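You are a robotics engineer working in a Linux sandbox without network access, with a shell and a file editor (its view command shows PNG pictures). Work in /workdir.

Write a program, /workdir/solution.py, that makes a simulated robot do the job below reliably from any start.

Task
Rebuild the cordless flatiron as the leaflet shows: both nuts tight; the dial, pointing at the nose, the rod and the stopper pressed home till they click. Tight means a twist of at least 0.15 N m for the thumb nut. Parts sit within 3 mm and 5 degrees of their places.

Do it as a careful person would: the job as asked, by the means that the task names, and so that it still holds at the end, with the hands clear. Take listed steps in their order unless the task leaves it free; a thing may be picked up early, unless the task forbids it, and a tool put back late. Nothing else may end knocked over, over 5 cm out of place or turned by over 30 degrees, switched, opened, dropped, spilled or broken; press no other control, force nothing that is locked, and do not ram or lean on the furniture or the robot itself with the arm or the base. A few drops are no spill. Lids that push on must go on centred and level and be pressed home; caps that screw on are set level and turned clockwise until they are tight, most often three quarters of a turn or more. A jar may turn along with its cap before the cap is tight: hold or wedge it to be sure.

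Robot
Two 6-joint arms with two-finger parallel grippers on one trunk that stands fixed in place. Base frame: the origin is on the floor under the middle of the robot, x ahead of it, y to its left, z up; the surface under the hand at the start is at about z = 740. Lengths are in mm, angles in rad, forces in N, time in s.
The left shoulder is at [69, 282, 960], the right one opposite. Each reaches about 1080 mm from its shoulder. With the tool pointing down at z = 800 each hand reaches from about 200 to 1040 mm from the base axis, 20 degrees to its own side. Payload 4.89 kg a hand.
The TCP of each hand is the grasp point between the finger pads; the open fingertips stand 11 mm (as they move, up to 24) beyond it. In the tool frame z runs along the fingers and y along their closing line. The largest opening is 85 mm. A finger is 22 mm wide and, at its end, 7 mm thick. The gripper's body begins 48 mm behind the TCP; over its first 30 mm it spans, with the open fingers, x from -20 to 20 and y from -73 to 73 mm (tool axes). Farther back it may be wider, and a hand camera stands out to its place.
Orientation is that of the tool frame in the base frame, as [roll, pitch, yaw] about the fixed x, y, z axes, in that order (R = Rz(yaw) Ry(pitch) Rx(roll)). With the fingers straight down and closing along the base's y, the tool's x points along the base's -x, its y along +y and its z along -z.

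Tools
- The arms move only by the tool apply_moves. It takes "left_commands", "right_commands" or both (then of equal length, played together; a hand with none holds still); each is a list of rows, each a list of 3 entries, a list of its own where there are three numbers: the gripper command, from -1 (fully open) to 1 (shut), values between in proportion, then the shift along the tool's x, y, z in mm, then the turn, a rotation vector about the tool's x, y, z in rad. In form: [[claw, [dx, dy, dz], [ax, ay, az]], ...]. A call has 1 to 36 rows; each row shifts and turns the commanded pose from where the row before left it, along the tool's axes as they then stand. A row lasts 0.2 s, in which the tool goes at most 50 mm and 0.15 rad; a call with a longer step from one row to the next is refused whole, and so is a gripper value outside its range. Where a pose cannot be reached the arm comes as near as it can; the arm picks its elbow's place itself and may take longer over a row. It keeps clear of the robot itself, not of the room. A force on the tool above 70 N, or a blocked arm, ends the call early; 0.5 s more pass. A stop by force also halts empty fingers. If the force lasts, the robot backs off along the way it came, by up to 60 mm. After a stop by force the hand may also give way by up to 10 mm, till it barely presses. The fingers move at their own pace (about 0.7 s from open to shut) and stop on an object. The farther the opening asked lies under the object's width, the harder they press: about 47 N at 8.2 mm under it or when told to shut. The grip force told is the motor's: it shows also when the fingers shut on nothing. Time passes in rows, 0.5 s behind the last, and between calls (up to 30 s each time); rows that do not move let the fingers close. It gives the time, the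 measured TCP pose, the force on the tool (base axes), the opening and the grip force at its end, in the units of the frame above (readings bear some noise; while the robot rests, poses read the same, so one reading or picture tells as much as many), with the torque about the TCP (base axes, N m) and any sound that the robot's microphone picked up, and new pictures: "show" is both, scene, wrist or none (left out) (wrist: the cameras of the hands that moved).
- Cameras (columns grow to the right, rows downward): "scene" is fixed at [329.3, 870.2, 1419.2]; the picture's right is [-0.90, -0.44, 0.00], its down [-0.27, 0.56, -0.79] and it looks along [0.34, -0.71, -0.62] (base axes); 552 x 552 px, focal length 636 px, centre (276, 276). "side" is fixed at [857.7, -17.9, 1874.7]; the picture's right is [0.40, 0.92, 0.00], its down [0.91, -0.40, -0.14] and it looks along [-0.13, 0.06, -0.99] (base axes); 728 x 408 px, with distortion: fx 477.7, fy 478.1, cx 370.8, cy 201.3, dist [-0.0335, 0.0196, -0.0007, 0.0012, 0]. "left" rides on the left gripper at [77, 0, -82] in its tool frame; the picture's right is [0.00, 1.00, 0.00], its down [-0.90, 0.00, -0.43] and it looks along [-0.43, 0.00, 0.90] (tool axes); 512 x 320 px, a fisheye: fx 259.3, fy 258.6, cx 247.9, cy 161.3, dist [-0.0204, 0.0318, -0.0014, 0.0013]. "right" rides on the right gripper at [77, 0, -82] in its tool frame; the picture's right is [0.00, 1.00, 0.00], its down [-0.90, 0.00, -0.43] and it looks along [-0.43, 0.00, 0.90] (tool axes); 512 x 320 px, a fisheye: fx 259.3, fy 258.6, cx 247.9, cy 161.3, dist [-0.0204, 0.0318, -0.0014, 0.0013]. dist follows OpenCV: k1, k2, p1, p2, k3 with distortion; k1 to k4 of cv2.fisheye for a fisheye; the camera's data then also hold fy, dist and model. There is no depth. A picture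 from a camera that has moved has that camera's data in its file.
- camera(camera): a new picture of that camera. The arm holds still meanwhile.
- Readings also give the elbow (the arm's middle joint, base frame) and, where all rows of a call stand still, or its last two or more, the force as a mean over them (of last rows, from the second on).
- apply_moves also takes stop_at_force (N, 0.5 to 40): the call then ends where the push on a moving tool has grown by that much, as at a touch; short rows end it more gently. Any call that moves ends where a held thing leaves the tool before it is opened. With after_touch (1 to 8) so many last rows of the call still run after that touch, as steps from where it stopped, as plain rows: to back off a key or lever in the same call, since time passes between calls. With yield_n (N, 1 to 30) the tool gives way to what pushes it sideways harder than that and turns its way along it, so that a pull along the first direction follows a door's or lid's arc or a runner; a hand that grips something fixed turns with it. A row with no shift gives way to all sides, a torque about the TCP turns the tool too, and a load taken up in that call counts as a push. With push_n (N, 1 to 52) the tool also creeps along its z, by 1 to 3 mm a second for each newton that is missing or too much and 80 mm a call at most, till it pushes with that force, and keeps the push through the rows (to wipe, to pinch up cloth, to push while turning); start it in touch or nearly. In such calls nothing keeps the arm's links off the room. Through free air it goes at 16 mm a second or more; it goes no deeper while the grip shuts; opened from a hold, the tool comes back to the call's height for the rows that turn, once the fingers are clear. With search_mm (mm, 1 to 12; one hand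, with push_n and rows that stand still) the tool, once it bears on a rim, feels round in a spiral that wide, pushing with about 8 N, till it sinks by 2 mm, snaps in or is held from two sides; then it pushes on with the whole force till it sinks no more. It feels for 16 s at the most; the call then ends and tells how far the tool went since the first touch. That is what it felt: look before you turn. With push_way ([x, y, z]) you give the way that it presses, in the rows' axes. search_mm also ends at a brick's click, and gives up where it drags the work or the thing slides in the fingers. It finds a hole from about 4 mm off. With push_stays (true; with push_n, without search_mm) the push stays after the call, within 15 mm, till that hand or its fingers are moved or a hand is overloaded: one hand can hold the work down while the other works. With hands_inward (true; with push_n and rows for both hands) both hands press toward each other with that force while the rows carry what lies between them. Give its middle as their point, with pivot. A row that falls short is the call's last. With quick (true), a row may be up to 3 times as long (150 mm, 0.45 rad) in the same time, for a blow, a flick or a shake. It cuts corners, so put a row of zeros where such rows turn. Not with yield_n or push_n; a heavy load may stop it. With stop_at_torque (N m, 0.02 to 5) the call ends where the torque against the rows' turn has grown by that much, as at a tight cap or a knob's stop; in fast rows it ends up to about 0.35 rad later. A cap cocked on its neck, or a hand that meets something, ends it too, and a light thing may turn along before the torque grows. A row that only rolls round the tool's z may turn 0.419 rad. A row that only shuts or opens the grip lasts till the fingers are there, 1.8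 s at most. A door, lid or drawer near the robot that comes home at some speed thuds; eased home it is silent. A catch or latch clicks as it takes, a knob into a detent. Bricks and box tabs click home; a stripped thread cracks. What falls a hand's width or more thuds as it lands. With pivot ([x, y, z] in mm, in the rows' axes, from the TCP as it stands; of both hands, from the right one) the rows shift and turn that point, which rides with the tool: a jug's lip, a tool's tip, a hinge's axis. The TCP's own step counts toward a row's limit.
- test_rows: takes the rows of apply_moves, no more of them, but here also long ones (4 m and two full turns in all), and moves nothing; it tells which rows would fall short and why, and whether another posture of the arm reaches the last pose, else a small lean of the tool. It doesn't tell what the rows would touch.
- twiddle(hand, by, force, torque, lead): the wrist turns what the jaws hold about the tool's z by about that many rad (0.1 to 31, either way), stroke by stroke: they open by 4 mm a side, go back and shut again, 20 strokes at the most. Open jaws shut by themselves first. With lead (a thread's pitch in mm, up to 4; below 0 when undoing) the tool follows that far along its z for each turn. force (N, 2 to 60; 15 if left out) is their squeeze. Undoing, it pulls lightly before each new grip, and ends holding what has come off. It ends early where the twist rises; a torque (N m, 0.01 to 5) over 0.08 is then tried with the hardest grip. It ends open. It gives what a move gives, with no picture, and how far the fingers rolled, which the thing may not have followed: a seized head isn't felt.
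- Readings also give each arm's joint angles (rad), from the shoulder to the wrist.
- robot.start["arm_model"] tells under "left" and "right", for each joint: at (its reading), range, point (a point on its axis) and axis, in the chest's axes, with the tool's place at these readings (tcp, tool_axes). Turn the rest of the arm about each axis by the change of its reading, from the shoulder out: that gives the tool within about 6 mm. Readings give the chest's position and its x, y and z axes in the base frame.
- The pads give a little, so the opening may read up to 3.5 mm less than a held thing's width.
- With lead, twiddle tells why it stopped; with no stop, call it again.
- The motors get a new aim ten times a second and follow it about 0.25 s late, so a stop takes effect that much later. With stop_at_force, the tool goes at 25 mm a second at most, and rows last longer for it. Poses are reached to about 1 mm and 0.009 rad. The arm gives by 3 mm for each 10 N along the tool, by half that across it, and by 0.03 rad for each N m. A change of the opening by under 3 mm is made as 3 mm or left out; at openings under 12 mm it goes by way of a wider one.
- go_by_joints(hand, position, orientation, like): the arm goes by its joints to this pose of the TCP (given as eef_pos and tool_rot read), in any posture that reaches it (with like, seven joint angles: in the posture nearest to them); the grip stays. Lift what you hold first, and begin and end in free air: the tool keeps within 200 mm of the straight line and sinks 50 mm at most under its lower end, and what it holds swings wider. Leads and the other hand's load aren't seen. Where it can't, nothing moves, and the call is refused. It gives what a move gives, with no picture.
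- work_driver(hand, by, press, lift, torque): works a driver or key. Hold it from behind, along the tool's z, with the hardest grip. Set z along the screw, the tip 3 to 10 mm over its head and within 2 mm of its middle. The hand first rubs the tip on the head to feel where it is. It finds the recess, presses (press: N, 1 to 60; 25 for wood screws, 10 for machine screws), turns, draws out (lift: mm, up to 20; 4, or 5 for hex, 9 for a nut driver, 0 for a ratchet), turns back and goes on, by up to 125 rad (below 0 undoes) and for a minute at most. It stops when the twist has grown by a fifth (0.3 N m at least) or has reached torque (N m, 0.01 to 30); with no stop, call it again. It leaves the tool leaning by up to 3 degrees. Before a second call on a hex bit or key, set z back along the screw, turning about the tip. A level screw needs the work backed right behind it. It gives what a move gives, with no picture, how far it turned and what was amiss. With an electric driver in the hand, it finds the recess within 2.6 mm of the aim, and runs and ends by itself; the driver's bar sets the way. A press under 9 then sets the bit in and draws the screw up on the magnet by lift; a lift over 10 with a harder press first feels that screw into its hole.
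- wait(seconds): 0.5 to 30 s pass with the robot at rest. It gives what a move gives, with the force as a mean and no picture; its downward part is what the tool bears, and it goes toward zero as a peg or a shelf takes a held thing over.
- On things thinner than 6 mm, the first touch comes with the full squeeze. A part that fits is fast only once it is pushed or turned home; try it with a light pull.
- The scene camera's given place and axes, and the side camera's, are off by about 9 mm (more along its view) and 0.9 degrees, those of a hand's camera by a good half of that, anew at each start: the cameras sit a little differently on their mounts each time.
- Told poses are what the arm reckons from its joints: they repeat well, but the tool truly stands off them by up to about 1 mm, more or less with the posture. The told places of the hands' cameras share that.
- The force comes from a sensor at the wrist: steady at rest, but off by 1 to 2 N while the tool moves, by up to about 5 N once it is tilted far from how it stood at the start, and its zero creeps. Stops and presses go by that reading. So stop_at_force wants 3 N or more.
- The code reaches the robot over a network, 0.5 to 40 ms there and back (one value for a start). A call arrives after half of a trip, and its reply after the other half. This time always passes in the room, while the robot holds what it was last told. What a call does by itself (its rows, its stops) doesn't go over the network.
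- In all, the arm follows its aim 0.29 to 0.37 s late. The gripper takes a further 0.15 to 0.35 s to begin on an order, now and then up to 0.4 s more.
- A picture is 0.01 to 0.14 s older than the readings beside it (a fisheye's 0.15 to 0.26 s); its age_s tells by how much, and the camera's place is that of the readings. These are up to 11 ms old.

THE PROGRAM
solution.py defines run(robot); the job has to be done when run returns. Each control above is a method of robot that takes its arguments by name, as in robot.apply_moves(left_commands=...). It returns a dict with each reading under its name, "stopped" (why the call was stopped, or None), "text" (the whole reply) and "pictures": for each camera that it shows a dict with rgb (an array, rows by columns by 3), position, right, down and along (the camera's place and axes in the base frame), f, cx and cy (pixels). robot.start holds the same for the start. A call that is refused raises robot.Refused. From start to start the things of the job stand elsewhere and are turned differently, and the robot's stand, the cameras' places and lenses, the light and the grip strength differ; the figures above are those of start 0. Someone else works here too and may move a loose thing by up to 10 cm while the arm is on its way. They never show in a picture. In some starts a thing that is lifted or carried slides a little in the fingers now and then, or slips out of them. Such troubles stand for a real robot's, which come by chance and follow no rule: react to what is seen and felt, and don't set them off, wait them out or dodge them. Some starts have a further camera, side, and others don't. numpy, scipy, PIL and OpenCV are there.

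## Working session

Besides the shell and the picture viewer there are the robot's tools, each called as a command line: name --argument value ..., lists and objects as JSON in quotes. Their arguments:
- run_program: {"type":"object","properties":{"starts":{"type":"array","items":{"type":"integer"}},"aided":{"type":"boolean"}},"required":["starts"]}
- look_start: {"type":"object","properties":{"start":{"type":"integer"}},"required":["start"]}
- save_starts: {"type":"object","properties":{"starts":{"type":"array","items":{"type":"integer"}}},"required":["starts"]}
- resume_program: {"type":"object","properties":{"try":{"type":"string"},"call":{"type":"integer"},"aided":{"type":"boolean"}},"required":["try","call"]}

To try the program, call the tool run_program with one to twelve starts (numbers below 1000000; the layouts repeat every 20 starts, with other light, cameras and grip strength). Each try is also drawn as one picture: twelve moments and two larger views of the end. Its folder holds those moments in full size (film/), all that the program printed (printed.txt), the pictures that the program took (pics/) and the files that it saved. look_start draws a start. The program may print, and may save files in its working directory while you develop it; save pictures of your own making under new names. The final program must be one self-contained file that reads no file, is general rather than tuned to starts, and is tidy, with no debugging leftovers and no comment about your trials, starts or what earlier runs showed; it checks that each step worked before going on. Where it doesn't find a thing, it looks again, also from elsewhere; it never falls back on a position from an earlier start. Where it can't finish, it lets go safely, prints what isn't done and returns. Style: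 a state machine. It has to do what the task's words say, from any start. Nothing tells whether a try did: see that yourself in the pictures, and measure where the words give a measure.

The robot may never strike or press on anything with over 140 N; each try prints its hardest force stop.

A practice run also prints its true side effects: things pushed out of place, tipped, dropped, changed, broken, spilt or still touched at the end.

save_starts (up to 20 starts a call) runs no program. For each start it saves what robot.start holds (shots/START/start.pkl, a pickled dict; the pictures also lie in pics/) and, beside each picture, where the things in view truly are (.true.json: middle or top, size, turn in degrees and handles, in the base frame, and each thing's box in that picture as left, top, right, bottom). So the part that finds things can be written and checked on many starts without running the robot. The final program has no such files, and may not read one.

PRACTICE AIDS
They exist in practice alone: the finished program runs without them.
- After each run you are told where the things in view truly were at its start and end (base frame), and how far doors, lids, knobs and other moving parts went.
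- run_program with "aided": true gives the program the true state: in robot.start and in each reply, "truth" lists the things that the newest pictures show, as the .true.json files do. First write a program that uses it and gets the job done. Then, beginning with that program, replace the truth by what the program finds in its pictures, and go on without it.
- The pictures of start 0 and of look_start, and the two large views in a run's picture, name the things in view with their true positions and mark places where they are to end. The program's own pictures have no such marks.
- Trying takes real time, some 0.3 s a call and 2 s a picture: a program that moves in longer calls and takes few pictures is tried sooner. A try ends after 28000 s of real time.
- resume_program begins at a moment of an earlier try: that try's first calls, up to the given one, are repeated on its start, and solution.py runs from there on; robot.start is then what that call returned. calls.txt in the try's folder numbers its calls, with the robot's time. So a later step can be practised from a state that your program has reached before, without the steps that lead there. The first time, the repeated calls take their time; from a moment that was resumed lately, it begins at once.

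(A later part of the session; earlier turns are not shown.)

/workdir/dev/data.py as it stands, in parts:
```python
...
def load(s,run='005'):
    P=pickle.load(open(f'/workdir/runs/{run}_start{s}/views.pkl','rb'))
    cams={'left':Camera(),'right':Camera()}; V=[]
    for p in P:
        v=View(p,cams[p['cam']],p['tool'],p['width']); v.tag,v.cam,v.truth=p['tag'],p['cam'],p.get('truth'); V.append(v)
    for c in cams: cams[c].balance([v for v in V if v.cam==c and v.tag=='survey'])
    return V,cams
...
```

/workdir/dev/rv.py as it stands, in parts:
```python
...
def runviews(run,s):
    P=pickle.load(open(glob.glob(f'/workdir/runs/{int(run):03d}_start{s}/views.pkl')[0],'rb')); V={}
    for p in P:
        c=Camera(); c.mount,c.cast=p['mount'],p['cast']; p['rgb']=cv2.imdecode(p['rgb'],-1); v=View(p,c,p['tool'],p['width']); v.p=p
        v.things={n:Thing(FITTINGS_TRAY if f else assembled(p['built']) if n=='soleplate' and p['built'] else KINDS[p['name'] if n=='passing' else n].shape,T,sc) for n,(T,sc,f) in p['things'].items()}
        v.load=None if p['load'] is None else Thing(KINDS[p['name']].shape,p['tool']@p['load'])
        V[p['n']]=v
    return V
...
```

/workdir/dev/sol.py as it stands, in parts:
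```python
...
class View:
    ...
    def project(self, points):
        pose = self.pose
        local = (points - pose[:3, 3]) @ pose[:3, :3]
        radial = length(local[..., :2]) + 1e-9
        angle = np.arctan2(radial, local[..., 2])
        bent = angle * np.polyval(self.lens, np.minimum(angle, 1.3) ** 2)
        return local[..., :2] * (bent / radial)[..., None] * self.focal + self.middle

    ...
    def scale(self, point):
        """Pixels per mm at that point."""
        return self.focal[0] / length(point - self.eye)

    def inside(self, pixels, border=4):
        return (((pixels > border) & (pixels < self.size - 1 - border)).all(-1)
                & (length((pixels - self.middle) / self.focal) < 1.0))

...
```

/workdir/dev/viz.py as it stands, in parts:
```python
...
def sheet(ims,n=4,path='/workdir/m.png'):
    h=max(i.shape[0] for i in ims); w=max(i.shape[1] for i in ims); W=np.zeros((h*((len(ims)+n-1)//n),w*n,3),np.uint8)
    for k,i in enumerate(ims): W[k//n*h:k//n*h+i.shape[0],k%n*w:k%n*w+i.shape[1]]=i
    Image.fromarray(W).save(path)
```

```bash
cd /workdir/dev; cat src/70_job.py
```

```text
# --------------------------------------------------------------------------
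# The job
# --------------------------------------------------------------------------

SURVEY_PLACES = ((560, 330), (750, 330), (750, 110), (560, 110))
CALIBRATION_VIEWS = ((0, -15, 260), (80, -10, 250), (80, 25, 220), (0, 25, 200), (-80, 25, 220), (-80, -10, 250))
WORK_PLACE = (600, 0)
STAGING_PLACE = (520, 240)
TILTS = [frame(turn=25 * DEG * axis) for axis in (X, -X, Y, -Y)]
SLIDES = [frame(shift, pitch * DEG * Y) for shift in (0 * Z, 6 * Z, 6 * X, -6 * X) for pitch in (0, 12, -12)]
NUT_TORQUE = 0.25
THREAD_PITCH = 1.0
BRACE_DISTANCE = 116.0
TRIES_PER_PART = 12


class State(Enum):
    SURVEY = auto()
    CALIBRATE = auto()
    FIND = auto()
    GRIP = auto()
    SET_DOWN = auto()
    MOUNT = auto()
    PRESS = auto()
    SCREW = auto()
    CHECK = auto()
    RECOVER = auto()
    FINISH = auto()
    DONE = auto()


@dataclass
class Step:
    """What is known of the work on the present part."""
    close_ups: list = ()
    lies_plainly: bool = False
    grasp: Grasp = None
    mounts: int = 0
    on_iron: bool = False
    fast: bool = False
    tries: int = 0
    failed: State = None
    trouble: str = "no grasp served"


class Job:
    """The state machine: each state has a method of its name, which returns the next state."""

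    def __init__(self, robot):
        self.robot, self.room = robot, Room()
        self.arms = left, right = Arm(robot, "left"), Arm(robot, "right")
        left.partner, right.partner = right, left
        self.arm, self.uncalibrated = right, list(self.arms)
        self.to_do, self.built = list(PARTS), ()
        self.overview, self.step = [], Step()

    def run(self):
        state = State.SURVEY
        while state is not State.DONE:
            if self.step.tries >= TRIES_PER_PART:
                state = State.FINISH
            try:
                state = getattr(self, state.name.lower())()
            except (Setback, self.robot.Refused) as trouble:
                self.step.tries, self.step.trouble = self.step.tries + 1, str(trouble)
                self.step.failed, state = state, State.RECOVER

    @property
    def name(self):
        return self.to_do[0]

    @property
    def part(self):
        return PARTS[self.name]

    @property
    def iron(self):
        return self.room.things["soleplate"]

    @property
    def seat(self):
        return self.iron.pose @ frame(self.part.seat)

    @property
    def holding(self):
        return self.arm.squeeze > 2 and self.arm.width > self.arm.opening + 0.5

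    # ---- moving and looking

    def go(self, goal, arm=None):
        arm = arm or self.arm
        stopped = arm.follow(self.room.route(arm, goal), settle=2)
        if stopped:
            raise Setback(f"the {arm.side} arm stopped on its way: {stopped}")
        arm.trim()

    def park(self, arm):
        if gap(arm.tool, arm.rest)[0] > 10:
            self.go(arm.rest, arm)

    def use(self, arm):
        """Makes this the working arm, with the other one out of its way."""
        self.park(arm.partner)
        self.arm = arm

    def arm_for(self, point):
        left, right = self.arms
        return left if point[1] > 150 else right

    def look(self, tool):
        """A picture from this pose; it also tells anew how a carried part sits in the fingers."""
        self.go(tool)
        view = self.arm.picture()
        if self.arm.load:
            self.check_load(view)
        return view

    def look_at(self, thing, candidates=None):
        tools = choose_viewpoints(self.room, self.arm, thing, candidates or viewpoints_around(thing))
        if not tools:
            raise Setback("there is no clear place to look from")
        return [self.look(tool) for tool in tools]

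    def check_load(self, view):
        arm, shape = self.arm, self.arm.load.shape
        usual = (3, 0.5, 3, 0.01, 0.05, 0.02) if shape.radius > 35 else (3, 0.5, 0.03, 1e-4, 1e-4, 0.1)
        held = settle(Thing(shape, view.tool @ arm.load.pose), [view], usual, (), view.tool[:3, :3], SLIDES)
        view.carried = [held]
        if held.score < 0.3:
            raise Setback(f"the {self.name} does not show between the fingers as it should")
        arm.load = Thing(shape, inverse(view.tool) @ held.pose, held.score)

    def locate_iron(self, views):
        """Measures where the iron stands, searching ever farther from where it stood."""
        iron, others = self.iron, self.room.others("soleplate", *TRAYS)
        best = fit(iron, views, STANDING, others, (8, 4, 3, 2))
        for shifts, yaws in (((0,), range(-12, 13, 3)), (range(-80, 81, 40), range(-32, 33, 4))):
            if best.score < 0.5:
                poses = [shifted(turned(iron.pose, yaw * DEG * Z, iron.centre), shift)
                         for yaw in yaws for shift in box(shifts, shifts, [0])]
                best = likeliest([best, fit(scan(views, iron.shape, poses, 28)[0], views, STANDING, others)])
        if best.score < 0.4:
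            raise Setback("the iron is not where it was")
        iron.pose, iron.score = shifted(best.pose, (self.room.table - best.pose[2, 3]) * Z), best.score

    def find_on_iron(self, views):
        """The part as it sits in its place, or higher up on its pin."""
        kind, others = KINDS[self.name], self.room.others(self.name, *TRAYS)
        seated = fit(Thing(kind.shape, self.seat), views, SEATED, others, (4, 3, 2))
        if seated.score > 0.55:
            return seated
        poses = [self.seat @ frame(height * Z, yaw * DEG * Z) for yaw in (range(-24, 25, 8) if kind.period else (0,))
                 for height in np.arange(3, self.part.entry - self.part.seat[2] + 3, 4)]
        higher = likeliest(fit(guess, views, FREE, others) for guess in scan(views, kind.shape, poses, 4))
        return higher if higher.score > seated.score + 0.12 else seated

    def let_go(self):
        """Opens the fingers as far as there is room and lifts them clear of the part."""
        arm, room, name = self.arm, self.room, self.name
        thing, arm.load = Thing(arm.load.shape, arm.tool @ arm.load.pose), None
        room.things[name], room.last_seen[name] = thing, thing.centre
        self.step.on_iron = bool(self.built) and length((thing.pose - self.seat)[:2, 3]) < 25
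        arm.set_opening(leeway(room, arm, shifted(arm.tool, 2 * Z), self.step.grasp.width, (name,))[0])
        self.withdraw(arm)

    def withdraw(self, arm):
        """Lifts the hand and what it holds straight up until they are clear of everything; an empty hand then opens."""
        widths = [arm.width] if arm.load else [arm.width, FULL_OPENING]
        rise = next((rise for rise in range(0, 150, 10) if all(
            self.room.clearance(arm, shifted(arm.aim, rise * Z), width, arm.load) > 18 for width in widths)), 45)
        stopped = rise and arm.rise(rise)
        if not arm.load and arm.opening < FULL_OPENING:
            arm.set_opening(FULL_OPENING)
        return stopped

    def put_down_here(self):
        self.arm.lower(self.room.table + 20, 25, 4)
        self.arm.bear_down(3)
        self.let_go()

    # ---- states

    def survey(self):
        """Looks over the table from high up and finds the large things."""
        self.overview = []
        for arm in self.arms:
            self.use(arm)
            places = [tool_pose((x - 30 * self.step.tries, arm.outward * y, 1060)) for x, y in SURVEY_PLACES]
            views = [self.look(tool) for tool in [arm.rest] + places]
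            arm.camera.balance(views)
            self.overview += views
        self.room.map_table(self.overview)
        for name in KINDS:
            if name not in ("dial", "stopper") and not self.room.find(name, self.overview) and not KINDS[name].loose:
                raise Setback(f"the {name} is nowhere to be seen")
        self.room.add_blocks(self.overview)
        self.room.bare |= cells_near(self.iron, 45)
        self.uncalibrated = list(self.arms)
        return State.CALIBRATE

    def calibrate(self):
        """Views an arm's tray from several sides, to learn its camera and to see the small parts."""
        arm, room = self.uncalibrated[-1], self.room
        self.use(arm)
        target = max(room.trays, key=lambda tray: arm.outward * tray.centre[1]).centre
        views = [view for view in self.overview if view.camera is arm.camera]
        for yaw, back, distance in CALIBRATION_VIEWS:
            poses = (view_pose(target - nearer * X, distance, yaw * DEG, back * DEG) for nearer in range(20, 320, 30))
            clear = (pose for pose in poses if room.clearance(arm, pose, FULL_OPENING, spare=1) > 25)
            views += [self.look(pose) for pose in itertools.islice(clear, 1)]
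        things = room.others("leaflet", "rod", "stopper", *TRAYS)
        calibrate(arm.camera, views, things, [room.things["leaflet"]])
        for name, thing in room.things.items():
            chosen = best_views(views, thing, count=4)
            if thing not in things and chosen and arm.outward * thing.centre[1] > -100:
                room.things[name] = fit(scan(chosen, thing.shape, [thing.pose], 16)[0], chosen, FLAT)
        for name in self.to_do:
            if name not in room.things:
                room.find(name, views)
        self.uncalibrated.pop()
        return State.CALIBRATE if self.uncalibrated else State.FIND

    def search(self):
        """Looks for the part where it was last seen, then all over the table."""
        room = self.room
        places = [room.last_seen[self.name]] if self.name in room.last_seen else []
        places += [tray.centre for tray in room.trays]
        places += [place for place in box((480, 680, 880), (-450, -200, 50, 300, 550), [room.table])
                   if room.top[cell_of(place)]]
        for place in places:
            self.use(self.arm_for(place))
            patch = Thing(SEARCH_PATCH, frame(place))
            views = [self.look(tool) for tool in choose_viewpoints(room, self.arm, patch, viewpoints_around(patch))]
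            if views and room.find(self.name, views):
                return
        raise Setback(f"the {self.name} is nowhere to be seen")

    def find(self):
        """Takes a close look at the next part and measures how it lies."""
        room, name = self.room, self.name
        if name not in room.things:
            self.search()
        self.use(self.arm_for(room.things[name].centre))
        self.step.close_ups = self.look_at(room.things[name])
        room.refresh(self.step.close_ups, name)
        if not room.find(name, self.step.close_ups, room.things[name].centre):
            raise Setback(f"the {name} is not where it was")
        thing = room.things[name]
        propped = min(tray.distance(moved(thing.pose, thing.shape.skin)).min() for tray in room.trays) < -1.2
        thing = settle(thing, self.step.close_ups, FLAT, room.others(name), jolts=TILTS, gain=0.03 if propped else 0.15)
        self.step.lies_plainly = not propped and thing.score > 0.45
        if not KINDS[name].period:
            thing.pose = unrolled(thing.pose)
        room.things[name] = thing
        return State.GRIP

    def seat_goals(self):
        return [(0, pose) for pose in alike(self.name, self.seat)]

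    def staging_goals(self):
        """Lists of poses in which to lay the part down for a better grasp, the most useful first."""
        kind = KINDS[self.name]
        if self.name == "soleplate":
            spot = self.room.free_spot(self.name, WORK_PLACE, 125, 70)
        else:
            spot = self.room.free_spot(self.name, STAGING_PLACE * np.array([1, self.arm.outward]),
                                       kind.shape.radius + 70)
        tiers = [(kind.rests[0], (0, 15, -15, 30, -30))] + [(rest, range(-180, 180, 15)) for rest in kind.rests]
        for rest, yaws in tiers:
            yield [(abs(yaw) / 15 + above, pose) for yaw in yaws for above in (0, 3)
                   for pose in alike(self.name, resting(kind.shape, rest, yaw * DEG, spot + above * Z))]

    def plan(self):
        """Picks a grasp that serves to mount the part or, failing that, to lay it down better."""
        plans = [(State.SET_DOWN, self.part.grasps, goals) for goals in self.staging_goals()]
        if self.built and self.step.lies_plainly:
            plans.insert(0, (State.MOUNT, [grasp for grasp in self.part.grasps if grasp.pitch in self.part.mount_pitches],
                             self.seat_goals()))
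        for ignore in ((), self.to_do):
            for state, candidates, goals in plans:
                self.step.grasp = choose_grasp(self.room, self.arm, self.name, candidates, goals, ignore)
                if self.step.grasp:
                    return state
        raise Setback(f"the fingers cannot get at the {self.name}")

    def grip(self):
        """Picks the part up, having made sure at the last moment that it is still there."""
        arm, room, name = self.arm, self.room, self.name
        next_state, thing = self.plan(), room.things[name]
        tool = grasping_tool(thing, self.step.grasp)
        above = shifted(tool, (thing.corners[:, 2].max() - tool[2, 3] + 45) * Z)
        view = self.look(above)
        room.refresh([view], name)
        again = fit(thing, [view], FLAT, room.others(name))
        if gap(again.pose, thing.pose)[0] > 4 or again.score < 0.55 * thing.score:
            raise Setback(f"the {name} has moved")
        thing = fit(thing, self.step.close_ups + [view], FLAT, room.others(name), (3, 2))
        tool = grasping_tool(thing, self.step.grasp)
        opening = leeway(room, arm, tool, self.step.grasp.width, (name,))[0]
        arm.set_opening(opening)
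        above = shifted(tool, (above[2, 3] - tool[2, 3] - 8) * Z)
        arm.slide(above)
        arm.home_in(above)
        if arm.lower(tool[2, 3], 25, 7) and arm.tool[2, 3] > tool[2, 3] + 1.5:
            raise Setback(f"the fingers met something on their way to the {name}")
        if arm.set_opening(self.step.grasp.width - self.part.pinch) or abs(arm.width + 1 - self.step.grasp.width) > 5:
            arm.set_opening(opening)
            raise Setback(f"the fingers did not close on the {name}")
        pose = self.step.grasp.pose if self.step.grasp.cant else inverse(thing.pose) @ arm.tool
        arm.load = Thing(room.things.pop(name).shape, inverse(pose))
        self.step.mounts = 0
        if self.withdraw(arm):
            raise Setback(f"the {name} did not come up")
        return next_state

    def release_pose(self, goal_lists):
        """The tool pose that puts the held part at a goal of the first list that allows it."""
        for goals in goal_lists:
            tool = choose_release(self.room, self.arm, self.name, inverse(self.arm.load.pose), self.step.grasp.width,
                                  [(cost, shifted(goal, 2 * Z)) for cost, goal in goals])[1]
            if tool is not None:
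                return shifted(tool, -2 * Z)
        raise Setback(f"the {self.name} sits too badly in the fingers")

    def set_down(self):
        """Lays the part on a free place of the table."""
        arm, tool = self.arm, self.release_pose(self.staging_goals())
        self.step.tries += 1
        self.go(shifted(tool, 22 * Z))
        arm.lower(tool[2, 3] + 2, 15, 5)
        arm.bear_down(4)
        self.let_go()
        return State.FIND if self.built else State.CHECK

    def mount(self):
        """Measures the iron and the part in the fingers, then lowers the one onto the other."""
        arm, part = self.arm, self.part
        self.step.mounts += 1
        tool = self.release_pose([self.seat_goals()])
        turn = inverse(self.seat) @ tool @ arm.load.pose
        travel = part.entry - part.seat[2]
        views = self.look_at(self.iron, viewpoints_beside(shifted(tool, (STUD_TOP + 25 - part.seat[2]) * Z)))
        for clear in (14, 5):
            self.locate_iron(views)
            tool = self.seat @ turn @ inverse(arm.load.pose)
            above = shifted(tool, (travel + clear) * Z)
            if clear > 5:
                views.append(self.look(above))
        arm.slide(above, 30)
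        arm.home_in(above)
        arm.clicked, seated = False, tool[2, 3]
        for height, speed in ((max(travel - 7, 2), 6), (2, 25)):
            if arm.aim[2, 3] > seated + height + 1 and arm.lower(seated + height, speed, 9):
                break
        arm.bear_down(7)
        if arm.tool[2, 3] > seated + part.slack:
            arm.bear_down(12, search_mm=4)
            arm.bear_down(7)
        if not self.holding or arm.tool[2, 3] > seated + part.slack:
            raise Setback(f"the {self.name} did not go down into its place")
        self.let_go()
        return State.CHECK

    def press(self):
        """Presses the part home with the shut fingertips, no harder than it takes to make it click."""
        arm, top = self.arm, moved(self.seat, KINDS[self.name].shape.high[2] * Z)
        tool = tool_pose(top + fingertip(0) * Z, yaw_of(self.iron.pose))
        arm.set_opening(0)
        self.go(shifted(tool, 14 * Z))
        arm.lower(tool[2, 3] + 4, 15, 4)
        for force in (15, 26, 38, 52):
            arm.bear_down(force, 5)
            if arm.clicked:
                break
        self.step.fast = arm.clicked
        self.withdraw(arm)
        if not self.step.fast:
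            raise Setback(f"the {self.name} did not click")
        return State.CHECK

    def screw(self):
        """Turns the nut clockwise until it is tight, while the other hand keeps the iron from turning along."""
        arm, helper, width = self.arm, self.arm.partner, self.step.grasp.width
        tool = tool_pose(self.seat[:3, 3] + (fingertip(width) + 4) * Z, yaw_of(self.iron.pose))
        self.go(shifted(tool, 30 * Z))
        arm.set_opening(width + 12)
        arm.home_in(tool)
        away = np.sign(REAR_X / 2 - self.part.seat[0]) * self.seat[:3, 0]
        with self.room.including(Thing(TURNING_HAND, self.seat)):
            brace = shifted(choose_brace(self.room, helper, self.seat[:3, 3] + BRACE_DISTANCE * away, away), 14 * Z)
            helper.set_opening(0)
            self.go(brace @ frame(-60 * Z), helper)
            helper.slide(brace, 100, settle=2)
            helper.lower(brace[2, 3] - 11, 20, 5)
            if helper.bear_down(15, push_stays=True) or abs(helper.tool[2, 3] + 15 - brace[2, 3]) > 6:
                raise Setback("the steadying hand did not come to rest on the handle")
            for _ in range(6):
                if arm.lower(tool[2, 3], 25, 6):
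                    raise Setback(f"the fingers did not get around the {self.name}")
                report = arm.twiddle(by=25, force=15, torque=NUT_TORQUE, lead=THREAD_PITCH)
                self.step.fast = "rose to the torque asked for" in report
                if "stopped" in report:
                    break
            helper.rise(14)
            helper.slide(brace @ frame(-60 * Z))
            self.park(helper)
        helper.set_opening(FULL_OPENING)
        self.withdraw(arm)
        if not self.step.fast:
            raise Setback(f"the {self.name} did not get tight")
        return State.CHECK

    def check(self):
        """Looks whether the part sits in its place, and sends it on to be made fast or to be set on anew."""
        room, name, step, part = self.room, self.name, self.step, self.part
        if self.built:
            room.things[name] = Thing(KINDS[name].shape, self.seat)
            step.close_ups = self.look_at(room.things[name])
            self.locate_iron(step.close_ups)
            seen = room.things[name] = self.find_on_iron(step.close_ups)
            aside, above, askew = misplacement(name, seen.pose, self.seat)
            if seen.score < 0.45 or aside > 6:
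                step.on_iron = step.fast
                del room.things[name]
                raise Setback(f"the {name} does not show on the iron")
            if step.fast and (above > 3 or askew > 5 * DEG):
                raise Setback(f"the {name} is fast, but not in its place")
            if not step.fast and (above > part.slack + 0.5 or askew > part.play):
                step.tries, step.lies_plainly = step.tries + 1, True
                return State.GRIP
            if part.fastening and not step.fast:
                return State[part.fastening.upper()]
            del room.things[name]
        elif not room.find(name, self.look_at(self.iron), self.iron.centre):
            raise Setback("the soleplate is not where it was put")
        self.built += (self.to_do.pop(0),)
        self.iron.shape, self.step = assembled(self.built), Step()
        return State.FIND if self.to_do else State.FINISH

    def recover(self):
        """Gets the hands out of whatever went wrong and picks the state from which to go on."""
        arm, step = self.arm, self.step
        if arm.load and not self.holding:
            self.let_go()
            del self.room.things[self.name]
        elif arm.load and step.failed is State.SET_DOWN:
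            self.put_down_here()
        self.withdraw(arm.partner)
        self.withdraw(arm)
        if self.uncalibrated:
            return State.SURVEY
        self.park(arm.partner)
        if arm.load:
            return State.MOUNT if step.mounts == 1 else State.SET_DOWN
        return State.CHECK if step.on_iron else State.FIND

    def finish(self):
        """Lays down what is still held, takes the hands clear and tells what, if anything, is left undone."""
        for lay_down in (self.set_down, self.put_down_here):
            with suppress(Setback, self.robot.Refused):
                if self.arm.load:
                    lay_down()
        for arm in self.arms:
            with suppress(Setback, self.robot.Refused):
                self.withdraw(arm)
                self.park(arm)
        if self.to_do:
            print(f"Not done: {', '.join(self.to_do)} ({self.step.trouble}).")
        else:
            print("The iron is rebuilt: both nuts are tight; the dial, the stopper and the rod have clicked.")
        return State.DONE


def run(robot):
    Job(robot).run()
```

```bash
cd /workdir/dev; cat dbg.py ed.py sm.py rv.py build.sh; cat viz.py; ls ../runs | tail -15
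```

```text
# ---- development logging
import pickle,time as _t,traceback,re
np.set_printoptions(precision=1,suppress=True,linewidth=200)
_L=[]; _P=[]; _TR={}
TN={'soleplate':'soleplate','skirt':'iron skirt','tank':'water tank','heel block':'heel block','handle':'iron handle','dial':'thermostat dial','gasket':'steam gasket','front nut':'thumb nut','rear nut':'thumb nut','rod':'anti-scale rod','stopper':'filler stopper'}
def log(*a):
    with open('log.txt','a') as f: print(*[round(float(x),2) if isinstance(x,(float,np.floating)) else x for x in a],file=f)
def ps(T): return f"{T[:3,3]} r{turn_of(T)/DEG}"
class Spy:
    def __init__(s,r): s.r=r; s.start=r.start; s.Refused=r.Refused; s.n=0; s.t=0; s.job=None; s.state=''
    def __getattr__(s,name):
        def call(**k):
            s.n+=1; r=getattr(s.r,name)(**k); s.t=r.get('time',s.t)
            if r.get('truth'): _TR['last']=r['truth']
            if name=='camera':
                a=s.job.arms[k['camera']=='right']; p=dict(r['pictures'][a.side]); p.update(rgb=cv2.imencode('.png',p['rgb'])[1],n=s.n,state=s.state,name=(s.job.to_do or [''])[0],cam=a.side,tool=a.tool,width=a.width,truth=r.get('truth'),mount=a.camera.mount,cast=a.camera.cast,load=None if a.load is None else a.load.pose,things={n:(t.pose,t.score,t.shape is FITTINGS_TRAY) for n,t in s.job.room.things.items()},built=s.job.built); _P.append(p)
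            else:
                h=k.get('hand') or ('left' if 'left_commands' in k else 'right'); o={a:b for a,b in k.items() if 'commands' not in a and a not in('hand','push_way')}
                extra=[l for l in r['text'].split('\n') if not re.match(r'(time|left_|right_|chest|\w+ joints allow|truth)',l)]
                rows=k.get(h+'_commands',[]); still=len(rows)==1 and not any(rows[0][1])
                if o or extra or still: log(f'    [{s.n}]',o or '','z',r[h+'_eef_pos'][2],'F',np.array(r[h+'_force']),'w',r[h+'_width'],'g',r[h+'_finger_force'],re.sub(r'; the commanded pose[^|]*| \(\w+ hand\)|the force on the tool changed by as much as was asked','',' | '.join(extra))[:400])
            return r
        return call
def _truth(name,c,R=np.eye(3)):
    t=[t for t in _TR.get('last',[]) if t['name']==TN[name]]
    if not t: return ''
    t=min(t,key=lambda t:length(t['centre']-c)); return f"err {(c-t['centre'])@R} true yaw {t['yaw']} tilt {t['tilt']}"
def _wrap(name,after=None,state=False):
    f=getattr(Job,name)
    def g(self,*a,**k):
        if state: self.robot.state=name; log(f'[{self.robot.n}] t={self.robot.t:.0f} cpu={_t.process_time():.0f}',name.upper(),(self.to_do or [''])[0],self.arm.side[0])
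        try: r=f(self,*a,**k)
        except (Setback,self.robot.Refused) as e:
            if state: log('  SETBACK',name,e)
            raise
        if after: after(self,r)
        return r
    setattr(Job,name,g)
def _found(j,r):
    if r is State.GRIP: t=j.room.things[j.name]; log('  found',t.centre,'yaw',yaw_of(t.pose)/DEG,'tilt',np.arccos(np.clip(t.pose[2,2],-1,1))/DEG,'score',t.score,_truth(j.name,t.centre))
for _s in State:
    if _s is not State.DONE: _wrap(_s.name.lower(),{'FIND':_found}.get(_s.name),True)
_wrap('plan',lambda j,r:log('  plan',r.name,'pitch',j.step.grasp.pitch,'cost',j.step.grasp.cost,'yaw',attitude(grasping_tool(j.room.things[j.name],j.step.grasp))[0]/DEG,'lee',leeway(j.room,j.arm,grasping_tool(j.room.things[j.name],j.step.grasp),j.step.grasp.width,(j.name,))[1]))
_wrap('check_load',lambda j,r:log('  load',moved(j.arm.load.pose,j.arm.load.shape.centre)-moved(inverse(j.step.grasp.pose),j.arm.load.shape.centre),'r',turn_of(j.arm.load.pose@j.step.grasp.pose)/DEG,j.arm.load.score,_truth(j.name,moved(j.arm.tool@j.arm.load.pose,j.arm.load.shape.centre),j.arm.tool[:3,:3])))
_wrap('find_on_iron',lambda j,r:log('  seated',ps(inverse(j.seat)@r.pose),r.score,_truth(j.name,r.centre)))
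_wrap('locate_iron',lambda j,r:log('  iron',j.iron.pose[:3,3],yaw_of(j.iron.pose)/DEG,j.iron.score,_truth('soleplate',moved(j.iron.pose,SOLEPLATE.centre))))
def run(robot):
    spy=Spy(robot); job=spy.job=Job(spy)
    try: job.run()
    except Exception: log(traceback.format_exc()); print(traceback.format_exc()[-300:])
    pickle.dump(_P,open('views.pkl','wb'))
def sub(path,*pairs):
    p='/workdir/dev/'+(path if '.' in path else 'src/'+[f for f in __import__('os').listdir('/workdir/dev/src') if f.startswith(path)][0]); s=open(p).read()
    for a,b in zip(pairs[::2],pairs[1::2]):
        if isinstance(a,tuple):
            i=s.index(a[0]); j=s.index(a[1],i+1) if a[1] else len(s); assert s.count(a[0])==1,a; s=s[:i]+b+s[j:]
        else:
            assert s.count(a)==1,(s.count(a),a); s=s.replace(a,b)
    open(p,'w').write(s)
# short summary of a run's logs
import sys,glob,re
for d in sorted(glob.glob(f'/workdir/runs/{int(sys.argv[1]):03d}_*'),key=lambda d:int(d.split('start')[1])):
    L=open(d+'/log.txt').read().split('\n'); st=''; out=[]; iron=None; tw=[]
    for l in L:
        if l.startswith('['): st=l; tag=re.sub(r' t=.*cpu=\d+','',l)
        elif 'SETBACK' in l: out.append(tag+': '+re.sub(r'stopped in row \d+ \(\w+ hand\): |; the commanded.*','',l.split(None,2)[2])[:110])
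        elif 'search_mm' in l: out.append(tag+': search '+(re.search(r'touch: (\[.*?\])',l) or [0,''])[1])
        elif 'plan SET_DOWN' in l and 'soleplate' not in st: out.append(tag+': stage '+l.split()[3])
        elif 'thud' in l or 'crack' in l or 'Error' in l: out.append(tag+': '+l[l.find('heard'):][:20] if 'heard' in l else l)
        elif "'by'" in l: tw.append(re.search(r'rolled: (\S+)',l)[1][:4]+('T' if 'asked for' in l else '!' if 'stopped' in l else ''))
        elif l.startswith('  iron'):
            import numpy as np; p=np.array(re.search(r'\[(.*?)\]',l)[1].split(),float)
            if iron is not None and np.abs(p-iron).max()>4: out.append(tag+f': iron moved {(p-iron).round()[:2]}')
            iron=p
    print('==',d.split('_')[1],st,'twiddle',' '.join(tw)); prev=None
    for o in out[:int(sys.argv[2]) if len(sys.argv)>2 else 9]: print('  ',o)
from viz import *
import sys,glob
def runviews(run,s):
    P=pickle.load(open(glob.glob(f'/workdir/runs/{int(run):03d}_start{s}/views.pkl')[0],'rb')); V={}
    for p in P:
        c=Camera(); c.mount,c.cast=p['mount'],p['cast']; p['rgb']=cv2.imdecode(p['rgb'],-1); v=View(p,c,p['tool'],p['width']); v.p=p
        v.things={n:Thing(FITTINGS_TRAY if f else assembled(p['built']) if n=='soleplate' and p['built'] else KINDS[p['name'] if n=='passing' else n].shape,T,sc) for n,(T,sc,f) in p['things'].items()}
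        v.load=None if p['load'] is None else Thing(KINDS[p['name']].shape,p['tool']@p['load'])
        V[p['n']]=v
    return V
def draw(v,things=None,k=1.):
    im=cv2.resize((255*(v.rgb/255.)**.8).astype(np.uint8),None,fx=k,fy=k,interpolation=cv2.INTER_CUBIC)
    if things is None: things=[t for n,t in v.things.items() if n not in('leaflet',)+TRAYS]+([v.load] if v.load else [])
    for t in things:
        pts,px,n,sz,sure=outline(v,t); ok=v.shows(pts+1.5*unit(v.eye-pts),[o for o in things if o is not t])&sure
        for q in (px[ok]+.5)*k-.5: cv2.circle(im,(int(q[0]*16),int(q[1]*16)),10,(255,0,0),-1,cv2.LINE_AA,4)
    cv2.putText(im,f"{v.p['n']} {v.p['state']} {v.p['name']}",(3,14),0,.5,(0,255,0),1,cv2.LINE_AA); return im
if __name__=='__main__':
    ims=[]
    for a in sys.argv[2:]:
        s,ns=a.split(':'); V=runviews(sys.argv[1],s)
        for r in ns.split(','):
            lo,hi=(list(map(int,r.split('-')))*2)[:2]; ims+=[draw(v) for n,v in V.items() if lo<=n<=hi]
    sheet(ims,min(3,len(ims)))
#!/bin/sh
cd /workdir/dev && cat src/[0-9]*.py > sol.py && cat sol.py $1 > ../solution.py
from sol import *
import pickle
from PIL import Image,ImageDraw
np.set_printoptions(precision=2,suppress=True,linewidth=170)
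SH={'soleplate':SOLEPLATE,'steam gasket':GASKET,'iron skirt':SKIRT,'water tank':TANK,'heel block':HEEL,'iron handle':HANDLE,'thermostat dial':DIAL,'thumb nut':NUT,'anti-scale rod':ROD,'filler stopper':STOPPER,'housing tray':TRAY,'fittings tray':FITTINGS_TRAY,'leaflet':LEAFLET}
NM={id(v):k for k,v in SH.items()}
def true_thing(t):
    sh=SH[t['name']]; yaw=t['yaw']*DEG+(np.pi/2 if t['name']=='leaflet' else 0)
    T=frame(t['centre'],yaw*Z)@frame(-sh.centre)
    if t['tilt']==0: T[2,3]=t['foot_top_z'][0]
    return Thing(sh,T)
def overlay(view,things,S=500,pad=12,others=(),full=False,label='',gam=.75):
    uv=np.concatenate([view.project(t.corners) for t in things]) if not full else np.array([[0,0],[512,320.]])
    lo=np.maximum(uv.min(0)-pad,0); hi=np.minimum(uv.max(0)+pad,[512,320]); c=(lo+hi)/2; r=max((hi-lo).max()/2,10); k=S/(2*r)
    M=np.array([[k,0,S/2-k*c[0]],[0,k,S/2-k*c[1]]]); im=cv2.warpAffine(view.rgb,M,(S,S),flags=cv2.INTER_CUBIC)
    im=(255*(im/255.)**gam).astype(np.uint8)
    for t in things:
        pts,px,n,sz,sure=outline(view,t); ok=view.shows(pts+1.5*unit(view.eye-pts),[o for o in list(others)+list(things) if o is not t])
        for p,s in zip(px[ok],sure[ok]):
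            q=M@np.r_[p,1]; cv2.circle(im,(int(q[0]*16),int(q[1]*16)),14,(255,0,0) if s else (255,0,255),-1,cv2.LINE_AA,4)
    cv2.putText(im,label,(3,14),0,.45,(0,255,0),1,cv2.LINE_AA)
    return im[int(S*.18):int(S*.82)+1] if full and not label else im
def sheet(ims,n=4,path='/workdir/m.png'):
    h=max(i.shape[0] for i in ims); w=max(i.shape[1] for i in ims); W=np.zeros((h*((len(ims)+n-1)//n),w*n,3),np.uint8)
    for k,i in enumerate(ims): W[k//n*h:k//n*h+i.shape[0],k%n*w:k%n*w+i.shape[1]]=i
    Image.fromarray(W).save(path)
008_start16
008_start2
008_start7
009_start100
009_start101
009_start103
009_start104
009_start105
009_start106
009_start107
009_start108
009_start109
009_start111
009_start112
009_start113
```

```bash
cd /workdir/dev; export OMP_NUM_THREADS=1 OPENBLAS_NUM_THREADS=1; python sm.py 9 14; du -sh ../runs; df -h /workdir | tail -1
```

```text
== start100 [663] t=1345 cpu=71 FINISH  r twiddle 17.8 15.7 4.41T 17.8 15.7 6.30T
   [343] GRIP rear nut r: the fingers did not close on the rear nut
   [411] GRIP stopper r: stage -135
   [438] MOUNT stopper r: the right arm stopped on its way: the held thing left the tool
   [490] FIND rod r: the rod is not where it was
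   [495] FIND rod l: the rod is not where it was
   [507] FIND rod l: the rod is not where it was
   [519] FIND rod l: the rod is not where it was
   [531] FIND rod l: the rod is not where it was
   [543] FIND rod l: the rod is not where it was
   [555] FIND rod l: the rod is not where it was
   [567] FIND rod l: the rod is not where it was
   [575] FIND rod l: the rod is not where it was
   [583] FIND rod l: the rod is not where it was
   [608] GRIP rod r: stage -90
== start101 [272] t=419 cpu=35 FINISH gasket r twiddle 
   [69] FIND gasket r: the gasket is not where it was
   [74] FIND gasket r: the gasket is not where it was
   [93] FIND gasket r: the gasket is not where it was
   [112] FIND gasket r: the gasket is not where it was
   [121] FIND gasket r: the gasket is not where it was
   [140] FIND gasket r: the gasket is not where it was
   [159] FIND gasket r: the gasket is not where it was
   [178] FIND gasket r: the gasket is not where it was
   [197] FIND gasket r: the gasket is not where it was
   [216] FIND gasket r: the gasket is not where it was
   [235] FIND gasket r: the gasket is not where it was
   [254] FIND gasket r: the gasket is not where it was
== start103 [525] t=1113 cpu=49 FINISH  r twiddle 17.6 15.7 4.50T 17.8 15.7 4.81T
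   [331] GRIP rear nut r: stage -12
   [401] GRIP stopper r: stage -135
   [463] GRIP rod r: stage -90
== start104 [442] t=642 cpu=46 FINISH front nut r twiddle 
   [226] MOUNT tank l: search [0.3, -0.3, -0.6]
   [310] SCREW front nut r: no clear way for the left arm
   [321] SCREW front nut r: no clear way for the left arm
   [331] SCREW front nut r: no clear way for the left arm
   [341] SCREW front nut r: no clear way for the left arm
   [354] SCREW front nut r: no clear way for the left arm
   [367] SCREW front nut r: no clear way for the left arm
   [380] SCREW front nut r: no clear way for the left arm
   [393] SCREW front nut r: no clear way for the left arm
   [403] SCREW front nut r: no clear way for the left arm
   [413] SCREW front nut r: no clear way for the left arm
   [426] SCREW front nut r: no clear way for the left arm
   [437] SCREW front nut r: no clear way for the left arm
== start105 [1002] t=1712 cpu=219 FINISH skirt r twiddle 
   [115] MOUNT skirt l: heard: thud | stoppe
   [115] MOUNT skirt l: the left arm stopped on its way: the held thing left the tool
   [121] FIND skirt l: the skirt is not where it was
   [202] FIND skirt r: the skirt is not where it was
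   [282] FIND skirt r: the skirt is not where it was
   [362] FIND skirt r: the skirt is nowhere to be seen
   [441] FIND skirt l: the skirt is not where it was
   [522] FIND skirt r: the skirt is not where it was
   [602] FIND skirt r: the skirt is not where it was
   [682] FIND skirt r: the skirt is not where it was
   [762] FIND skirt r: the skirt is not where it was
   [842] FIND skirt r: the skirt is not where it was
   [922] FIND skirt r: the skirt is not where it was
== start106 [529] t=1083 cpu=52 FINISH  r twiddle 17.8 15.7 4.45T 17.9 15.7 4.83T
   [246] GRIP handle r: the handle has moved
   [389] GRIP stopper r: stage -90
   [433] PRESS stopper r: the right arm stopped on its way: the held thing left the tool
   [440] PRESS stopper r: the right arm stopped on its way: the held thing left the tool
   [447] PRESS stopper r: the right arm stopped on its way: the held thing left the tool
   [454] PRESS stopper r: the right arm stopped on its way: the held thing left the tool
   [476] GRIP rod r: stage -105
== start107 [440] t=662 cpu=47 FINISH front nut r twiddle 
   [138] FIND dial l: the dial is not where it was
   [161] MOUNT dial r: search [-0.5, 0.2, -4.9]
   [314] SCREW front nut r: no clear way for the left arm
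   [324] SCREW front nut r: no clear way for the left arm
   [337] SCREW front nut r: no clear way for the left arm
   [347] SCREW front nut r: no clear way for the left arm
   [357] SCREW front nut r: no clear way for the left arm
   [367] SCREW front nut r: no clear way for the left arm
   [380] SCREW front nut r: no clear way for the left arm
   [393] SCREW front nut r: no clear way for the left arm
   [403] SCREW front nut r: no clear way for the left arm
   [414] SCREW front nut r: no clear way for the left arm
   [424] SCREW front nut r: no clear way for the left arm
   [434] SCREW front nut r: no clear way for the left arm
== start108 [512] t=1109 cpu=55 FINISH  r twiddle 17.8 15.7 4.39T 17.9 15.7 4.69T
   [105] GRIP skirt l: the skirt has moved
   [197] MOUNT heel block l: search [-1.9, -0.7, -80.3]
   [391] GRIP stopper r: no clear way for the right arm
   [395] GRIP stopper r: no clear way for the right arm
   [423] PRESS stopper r: the right arm stopped on its way: the held thing left the tool
   [431] PRESS stopper r: the right arm stopped on its way: the held thing left the tool
   [438] PRESS stopper r: the right arm stopped on its way: the held thing left the tool
   [445] PRESS stopper r: the right arm stopped on its way: the held thing left the tool
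   [452] PRESS stopper r: the right arm stopped on its way: the held thing left the tool
== start109 [776] t=1305 cpu=62 FINISH gasket l twiddle 
   [85] MOUNT gasket r: search [1.0, 4.1, -4.5]
   [107] GRIP gasket r: stage -12
   [107] GRIP gasket r: the fingers did not close on the gasket
   [132] MOUNT gasket r: the gasket does not show between the fingers as it should
   [137] FIND gasket r: the gasket is nowhere to be seen
   [216] FIND gasket l: the gasket is nowhere to be seen
   [296] FIND gasket l: the gasket is nowhere to be seen
   [376] FIND gasket l: the gasket is nowhere to be seen
   [456] FIND gasket l: the gasket is nowhere to be seen
   [536] FIND gasket l: the gasket is nowhere to be seen
   [616] FIND gasket l: the gasket is nowhere to be seen
   [696] FIND gasket l: the gasket is nowhere to be seen
== start111 [206] t=365 cpu=50 FINISH soleplate r twiddle 
   [47] FIND soleplate l: the soleplate is not where it was
   [52] FIND soleplate r: the soleplate is not where it was
   [66] FIND soleplate r: the soleplate is not where it was
   [80] FIND soleplate r: the soleplate is not where it was
   [94] FIND soleplate r: the soleplate is not where it was
   [108] FIND soleplate r: the soleplate is not where it was
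   [122] FIND soleplate r: the soleplate is not where it was
   [136] FIND soleplate r: the soleplate is not where it was
   [150] FIND soleplate r: the soleplate is not where it was
   [164] FIND soleplate r: the soleplate is not where it was
   [178] FIND soleplate r: the soleplate is not where it was
   [192] FIND soleplate r: the soleplate is not where it was
== start112 [489] t=1085 cpu=50 FINISH  r twiddle 17.8 15.7 4.59T 17.9 15.7 4.69T
   [107] GRIP skirt l: the skirt has moved
   [394] GRIP stopper r: stage -90
== start113 [557] t=1242 cpu=54 FINISH  r twiddle 17.8 15.7 4.45T 17.9 15.7 5.04T
   [144] MOUNT dial r: search [1.1, -0.9, -4.9]
   [272] FIND front nut r: the front nut is not where it was
   [393] GRIP stopper r: stage 90
   [437] PRESS stopper r: the right arm stopped on its way: the held thing left the tool
   [444] PRESS stopper r: the right arm stopped on its way: the held thing left the tool
   [451] PRESS stopper r: the right arm stopped on its way: the held thing left the tool
   [458] PRESS stopper r: the right arm stopped on its way: the held thing left the tool
   [475] FIND rod r: the rod is not where it was
   [480] FIND rod l: the rod is not where it was
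   [501] GRIP rod r: stage -90
1.8G	../runs
/dev/vda        252G  3.2G   78G   4% /
```

```bash
cd /workdir; ls shots | tr '\n' ' '; ls shots/0 shots/0/pics; python - <<'E'
import json,glob
for s in sorted(map(int,[d.split('/')[-1] for d in glob.glob('shots/*')])):
    T={}
    for f in glob.glob(f'shots/{s}/pics/*.true.json'):
        d=json.load(open(f)); d=d if isinstance(d,list) else d.get('things',d)
        for t in d: T[(t['name'],tuple(t['centre']))]=t
    print(s,[(t['name'],t['tilt'],t['centre']) for t in T.values() if t.get('tilt',0)>1 and t['name'] not in('anti-scale rod','filler stopper','leaflet')], [(t['name'][:4],t['tilt']) for t in T.values() if t['name'] in('anti-scale rod','filler stopper')])
E
```

```text
0 1 10 11 12 13 14 15 16 17 18 19 2 3 4 5 6 7 8 9 shots/0:
pics
start.pkl

shots/0/pics:
000_left.json
000_left.png
000_left.true.json
000_right.json
000_right.png
000_right.true.json
000_scene.json
000_scene.png
000_scene.true.json
000_side.json
000_side.png
000_side.true.json
0 [] [('anti', 84), ('fill', 180)]
1 [('steam gasket', 34, [560.0, -293.0, 750.0])] [('anti', 84), ('fill', 92)]
2 [] [('anti', 92), ('fill', 92)]
3 [] [('anti', 92), ('fill', 180)]
4 [] [('anti', 84), ('fill', 180)]
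5 [] [('anti', 84), ('fill', 92)]
6 [] [('anti', 106), ('fill', 92)]
7 [] [('anti', 84), ('fill', 92)]
8 [] [('anti', 84), ('fill', 92)]
9 [] [('anti', 92), ('fill', 92)]
10 [] [('anti', 84), ('fill', 92)]
11 [] [('anti', 84), ('fill', 92)]
12 [] [('anti', 84), ('fill', 92)]
13 [] [('anti', 84), ('fill', 92)]
14 [] [('anti', 91), ('fill', 92)]
15 [] [('anti', 84), ('fill', 92)]
16 [] [('anti', 84), ('fill', 92)]
17 [] [('anti', 84), ('fill', 92)]
18 [] [('anti', 84), ('fill', 92)]
19 [] [('anti', 84), ('fill', 92)]
```

```bash
cd /workdir; sed -n 1,40p runs/009_start101/log.txt | cut -c1-220; cat dev/data.py
```

```text
[0] t=0 cpu=1 SURVEY soleplate r
[22] t=25 cpu=11 CALIBRATE soleplate r
[34] t=52 cpu=16 CALIBRATE soleplate r
[47] t=76 cpu=17 FIND soleplate l
  found [726.9  29.1 795. ] yaw 12.2 tilt 0.0 score 0.72 err [-0.1  0.1  0. ] true yaw 12.0 tilt 0
[52] t=87 cpu=18 GRIP soleplate r
  plan SET_DOWN pitch 0 cost 0.0 yaw 102.2 lee 0
    [55]  z 896.1 F [-0.4  0.1  0.1] w 24.4 g 0.1 
    [57] {'stop_at_force': 7} z 835.6 F [-0.3 -0.9  0.6] w 24.4 g 0.1 
    [58]  z 835.6 F [-0.2 -0.8  0.7] w 6.0 g 43.1 
[59] t=102 cpu=19 SET_DOWN soleplate r
    [61] {'stop_at_force': 5} z 838.1 F [-0.7 -0.6 -4.9] w 6.0 g 43.0 
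    [62] {'push_n': 4} z 835.7 F [-0.2 -0.6 -3.3] w 6.0 g 43.4 
    [63]  z 835.2 F [-0.3 -0.4  0.2] w 24.0 g 0.0 
    [65]  z 895.1 F [-0.5 -0.6  0.1] w 85.2 g 0.0 
[65] t=111 cpu=19 CHECK soleplate r
[69] t=116 cpu=20 FIND gasket r
  SETBACK find the gasket is not where it was
[73] t=123 cpu=21 RECOVER gasket r
[74] t=124 cpu=21 FIND gasket r
  SETBACK find the gasket is not where it was
[92] t=153 cpu=22 RECOVER gasket r
[93] t=154 cpu=22 FIND gasket r
  SETBACK find the gasket is not where it was
[111] t=181 cpu=24 RECOVER gasket r
[112] t=182 cpu=24 FIND gasket r
  SETBACK find the gasket is not where it was
[120] t=191 cpu=24 RECOVER gasket r
[121] t=192 cpu=24 FIND gasket r
  SETBACK find the gasket is not where it was
[139] t=221 cpu=26 RECOVER gasket r
[140] t=222 cpu=26 FIND gasket r
  SETBACK find the gasket is not where it was
[158] t=249 cpu=27 RECOVER gasket r
[159] t=250 cpu=27 FIND gasket r
  SETBACK find the gasket is not where it was
[177] t=278 cpu=28 RECOVER gasket r
[178] t=279 cpu=28 FIND gasket r
  SETBACK find the gasket is not where it was
[196] t=306 cpu=30 RECOVER gasket r
from viz import *
import time
STARTS=[0,1,2,3,4,5,8,9,10,14,16,18]
def load(s,run='005'):
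    P=pickle.load(open(f'/workdir/runs/{run}_start{s}/views.pkl','rb'))
    cams={'left':Camera(),'right':Camera()}; V=[]
    for p in P:
        v=View(p,cams[p['cam']],p['tool'],p['width']); v.tag,v.cam,v.truth=p['tag'],p['cam'],p.get('truth'); V.append(v)
    for c in cams: cams[c].balance([v for v in V if v.cam==c and v.tag=='survey'])
    return V,cams
def truth(V):
    tr={}
    for v in V:
        nuts=[t for t in v.truth if t['name']=='thumb nut']
        for t in v.truth:
            if t['name']!='thumb nut': tr.setdefault(t['name'],t)
        if len(nuts)==2:
            for i,t in enumerate(nuts): tr.setdefault(f'nut{i}',t)
    return tr
def loadc(s):
    V,c=load(s); m=pickle.load(open(f'/workdir/dev/mount{s}.pkl','rb'))
    for h in c: c[h].mount=m[h]
    return V,truth(V)
```

```bash
cd /workdir/dev; export OMP_NUM_THREADS=1 OPENBLAS_NUM_THREADS=1; cat > z1.py <<'E'
# zoomed crops about a truth thing: run start name n1,n2,...
from rv import *
V=runviews(sys.argv[1],sys.argv[2]); nm=sys.argv[3]; ims=[]
for r in sys.argv[4].split(','):
    lo,hi=(list(map(int,r.split('-')))*2)[:2]
    for n,v in V.items():
        if lo<=n<=hi:
            for t in v.p['truth'] or []:
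                if nm in t['name']:
                    c=np.array(t['centre']); px=v.project(c); r_=max(25,.75*max(t['size'])*v.scale(c)); k=320/(2*r_)
                    if not v.inside(px): continue
                    M=np.array([[k,0,160-k*px[0]],[0,k,160-k*px[1]]]); im=cv2.warpAffine(v.rgb,M,(320,320),flags=cv2.INTER_CUBIC)
                    cv2.putText(im,str(n),(3,14),0,.5,(0,255,0),1); ims.append(im); last=t
print(last); sheet(ims[:15],5)
E
python z1.py 9 101 gasket 22-34,69-73,88-92
```

```text
{'name': 'steam gasket', 'centre': [541.0, -274.0, 750.0], 'size': [22.0, 21.0, 10.0], 'yaw': -68.0, 'tilt': 90, 'foot_top_z': [737.0, 764.0]}
```

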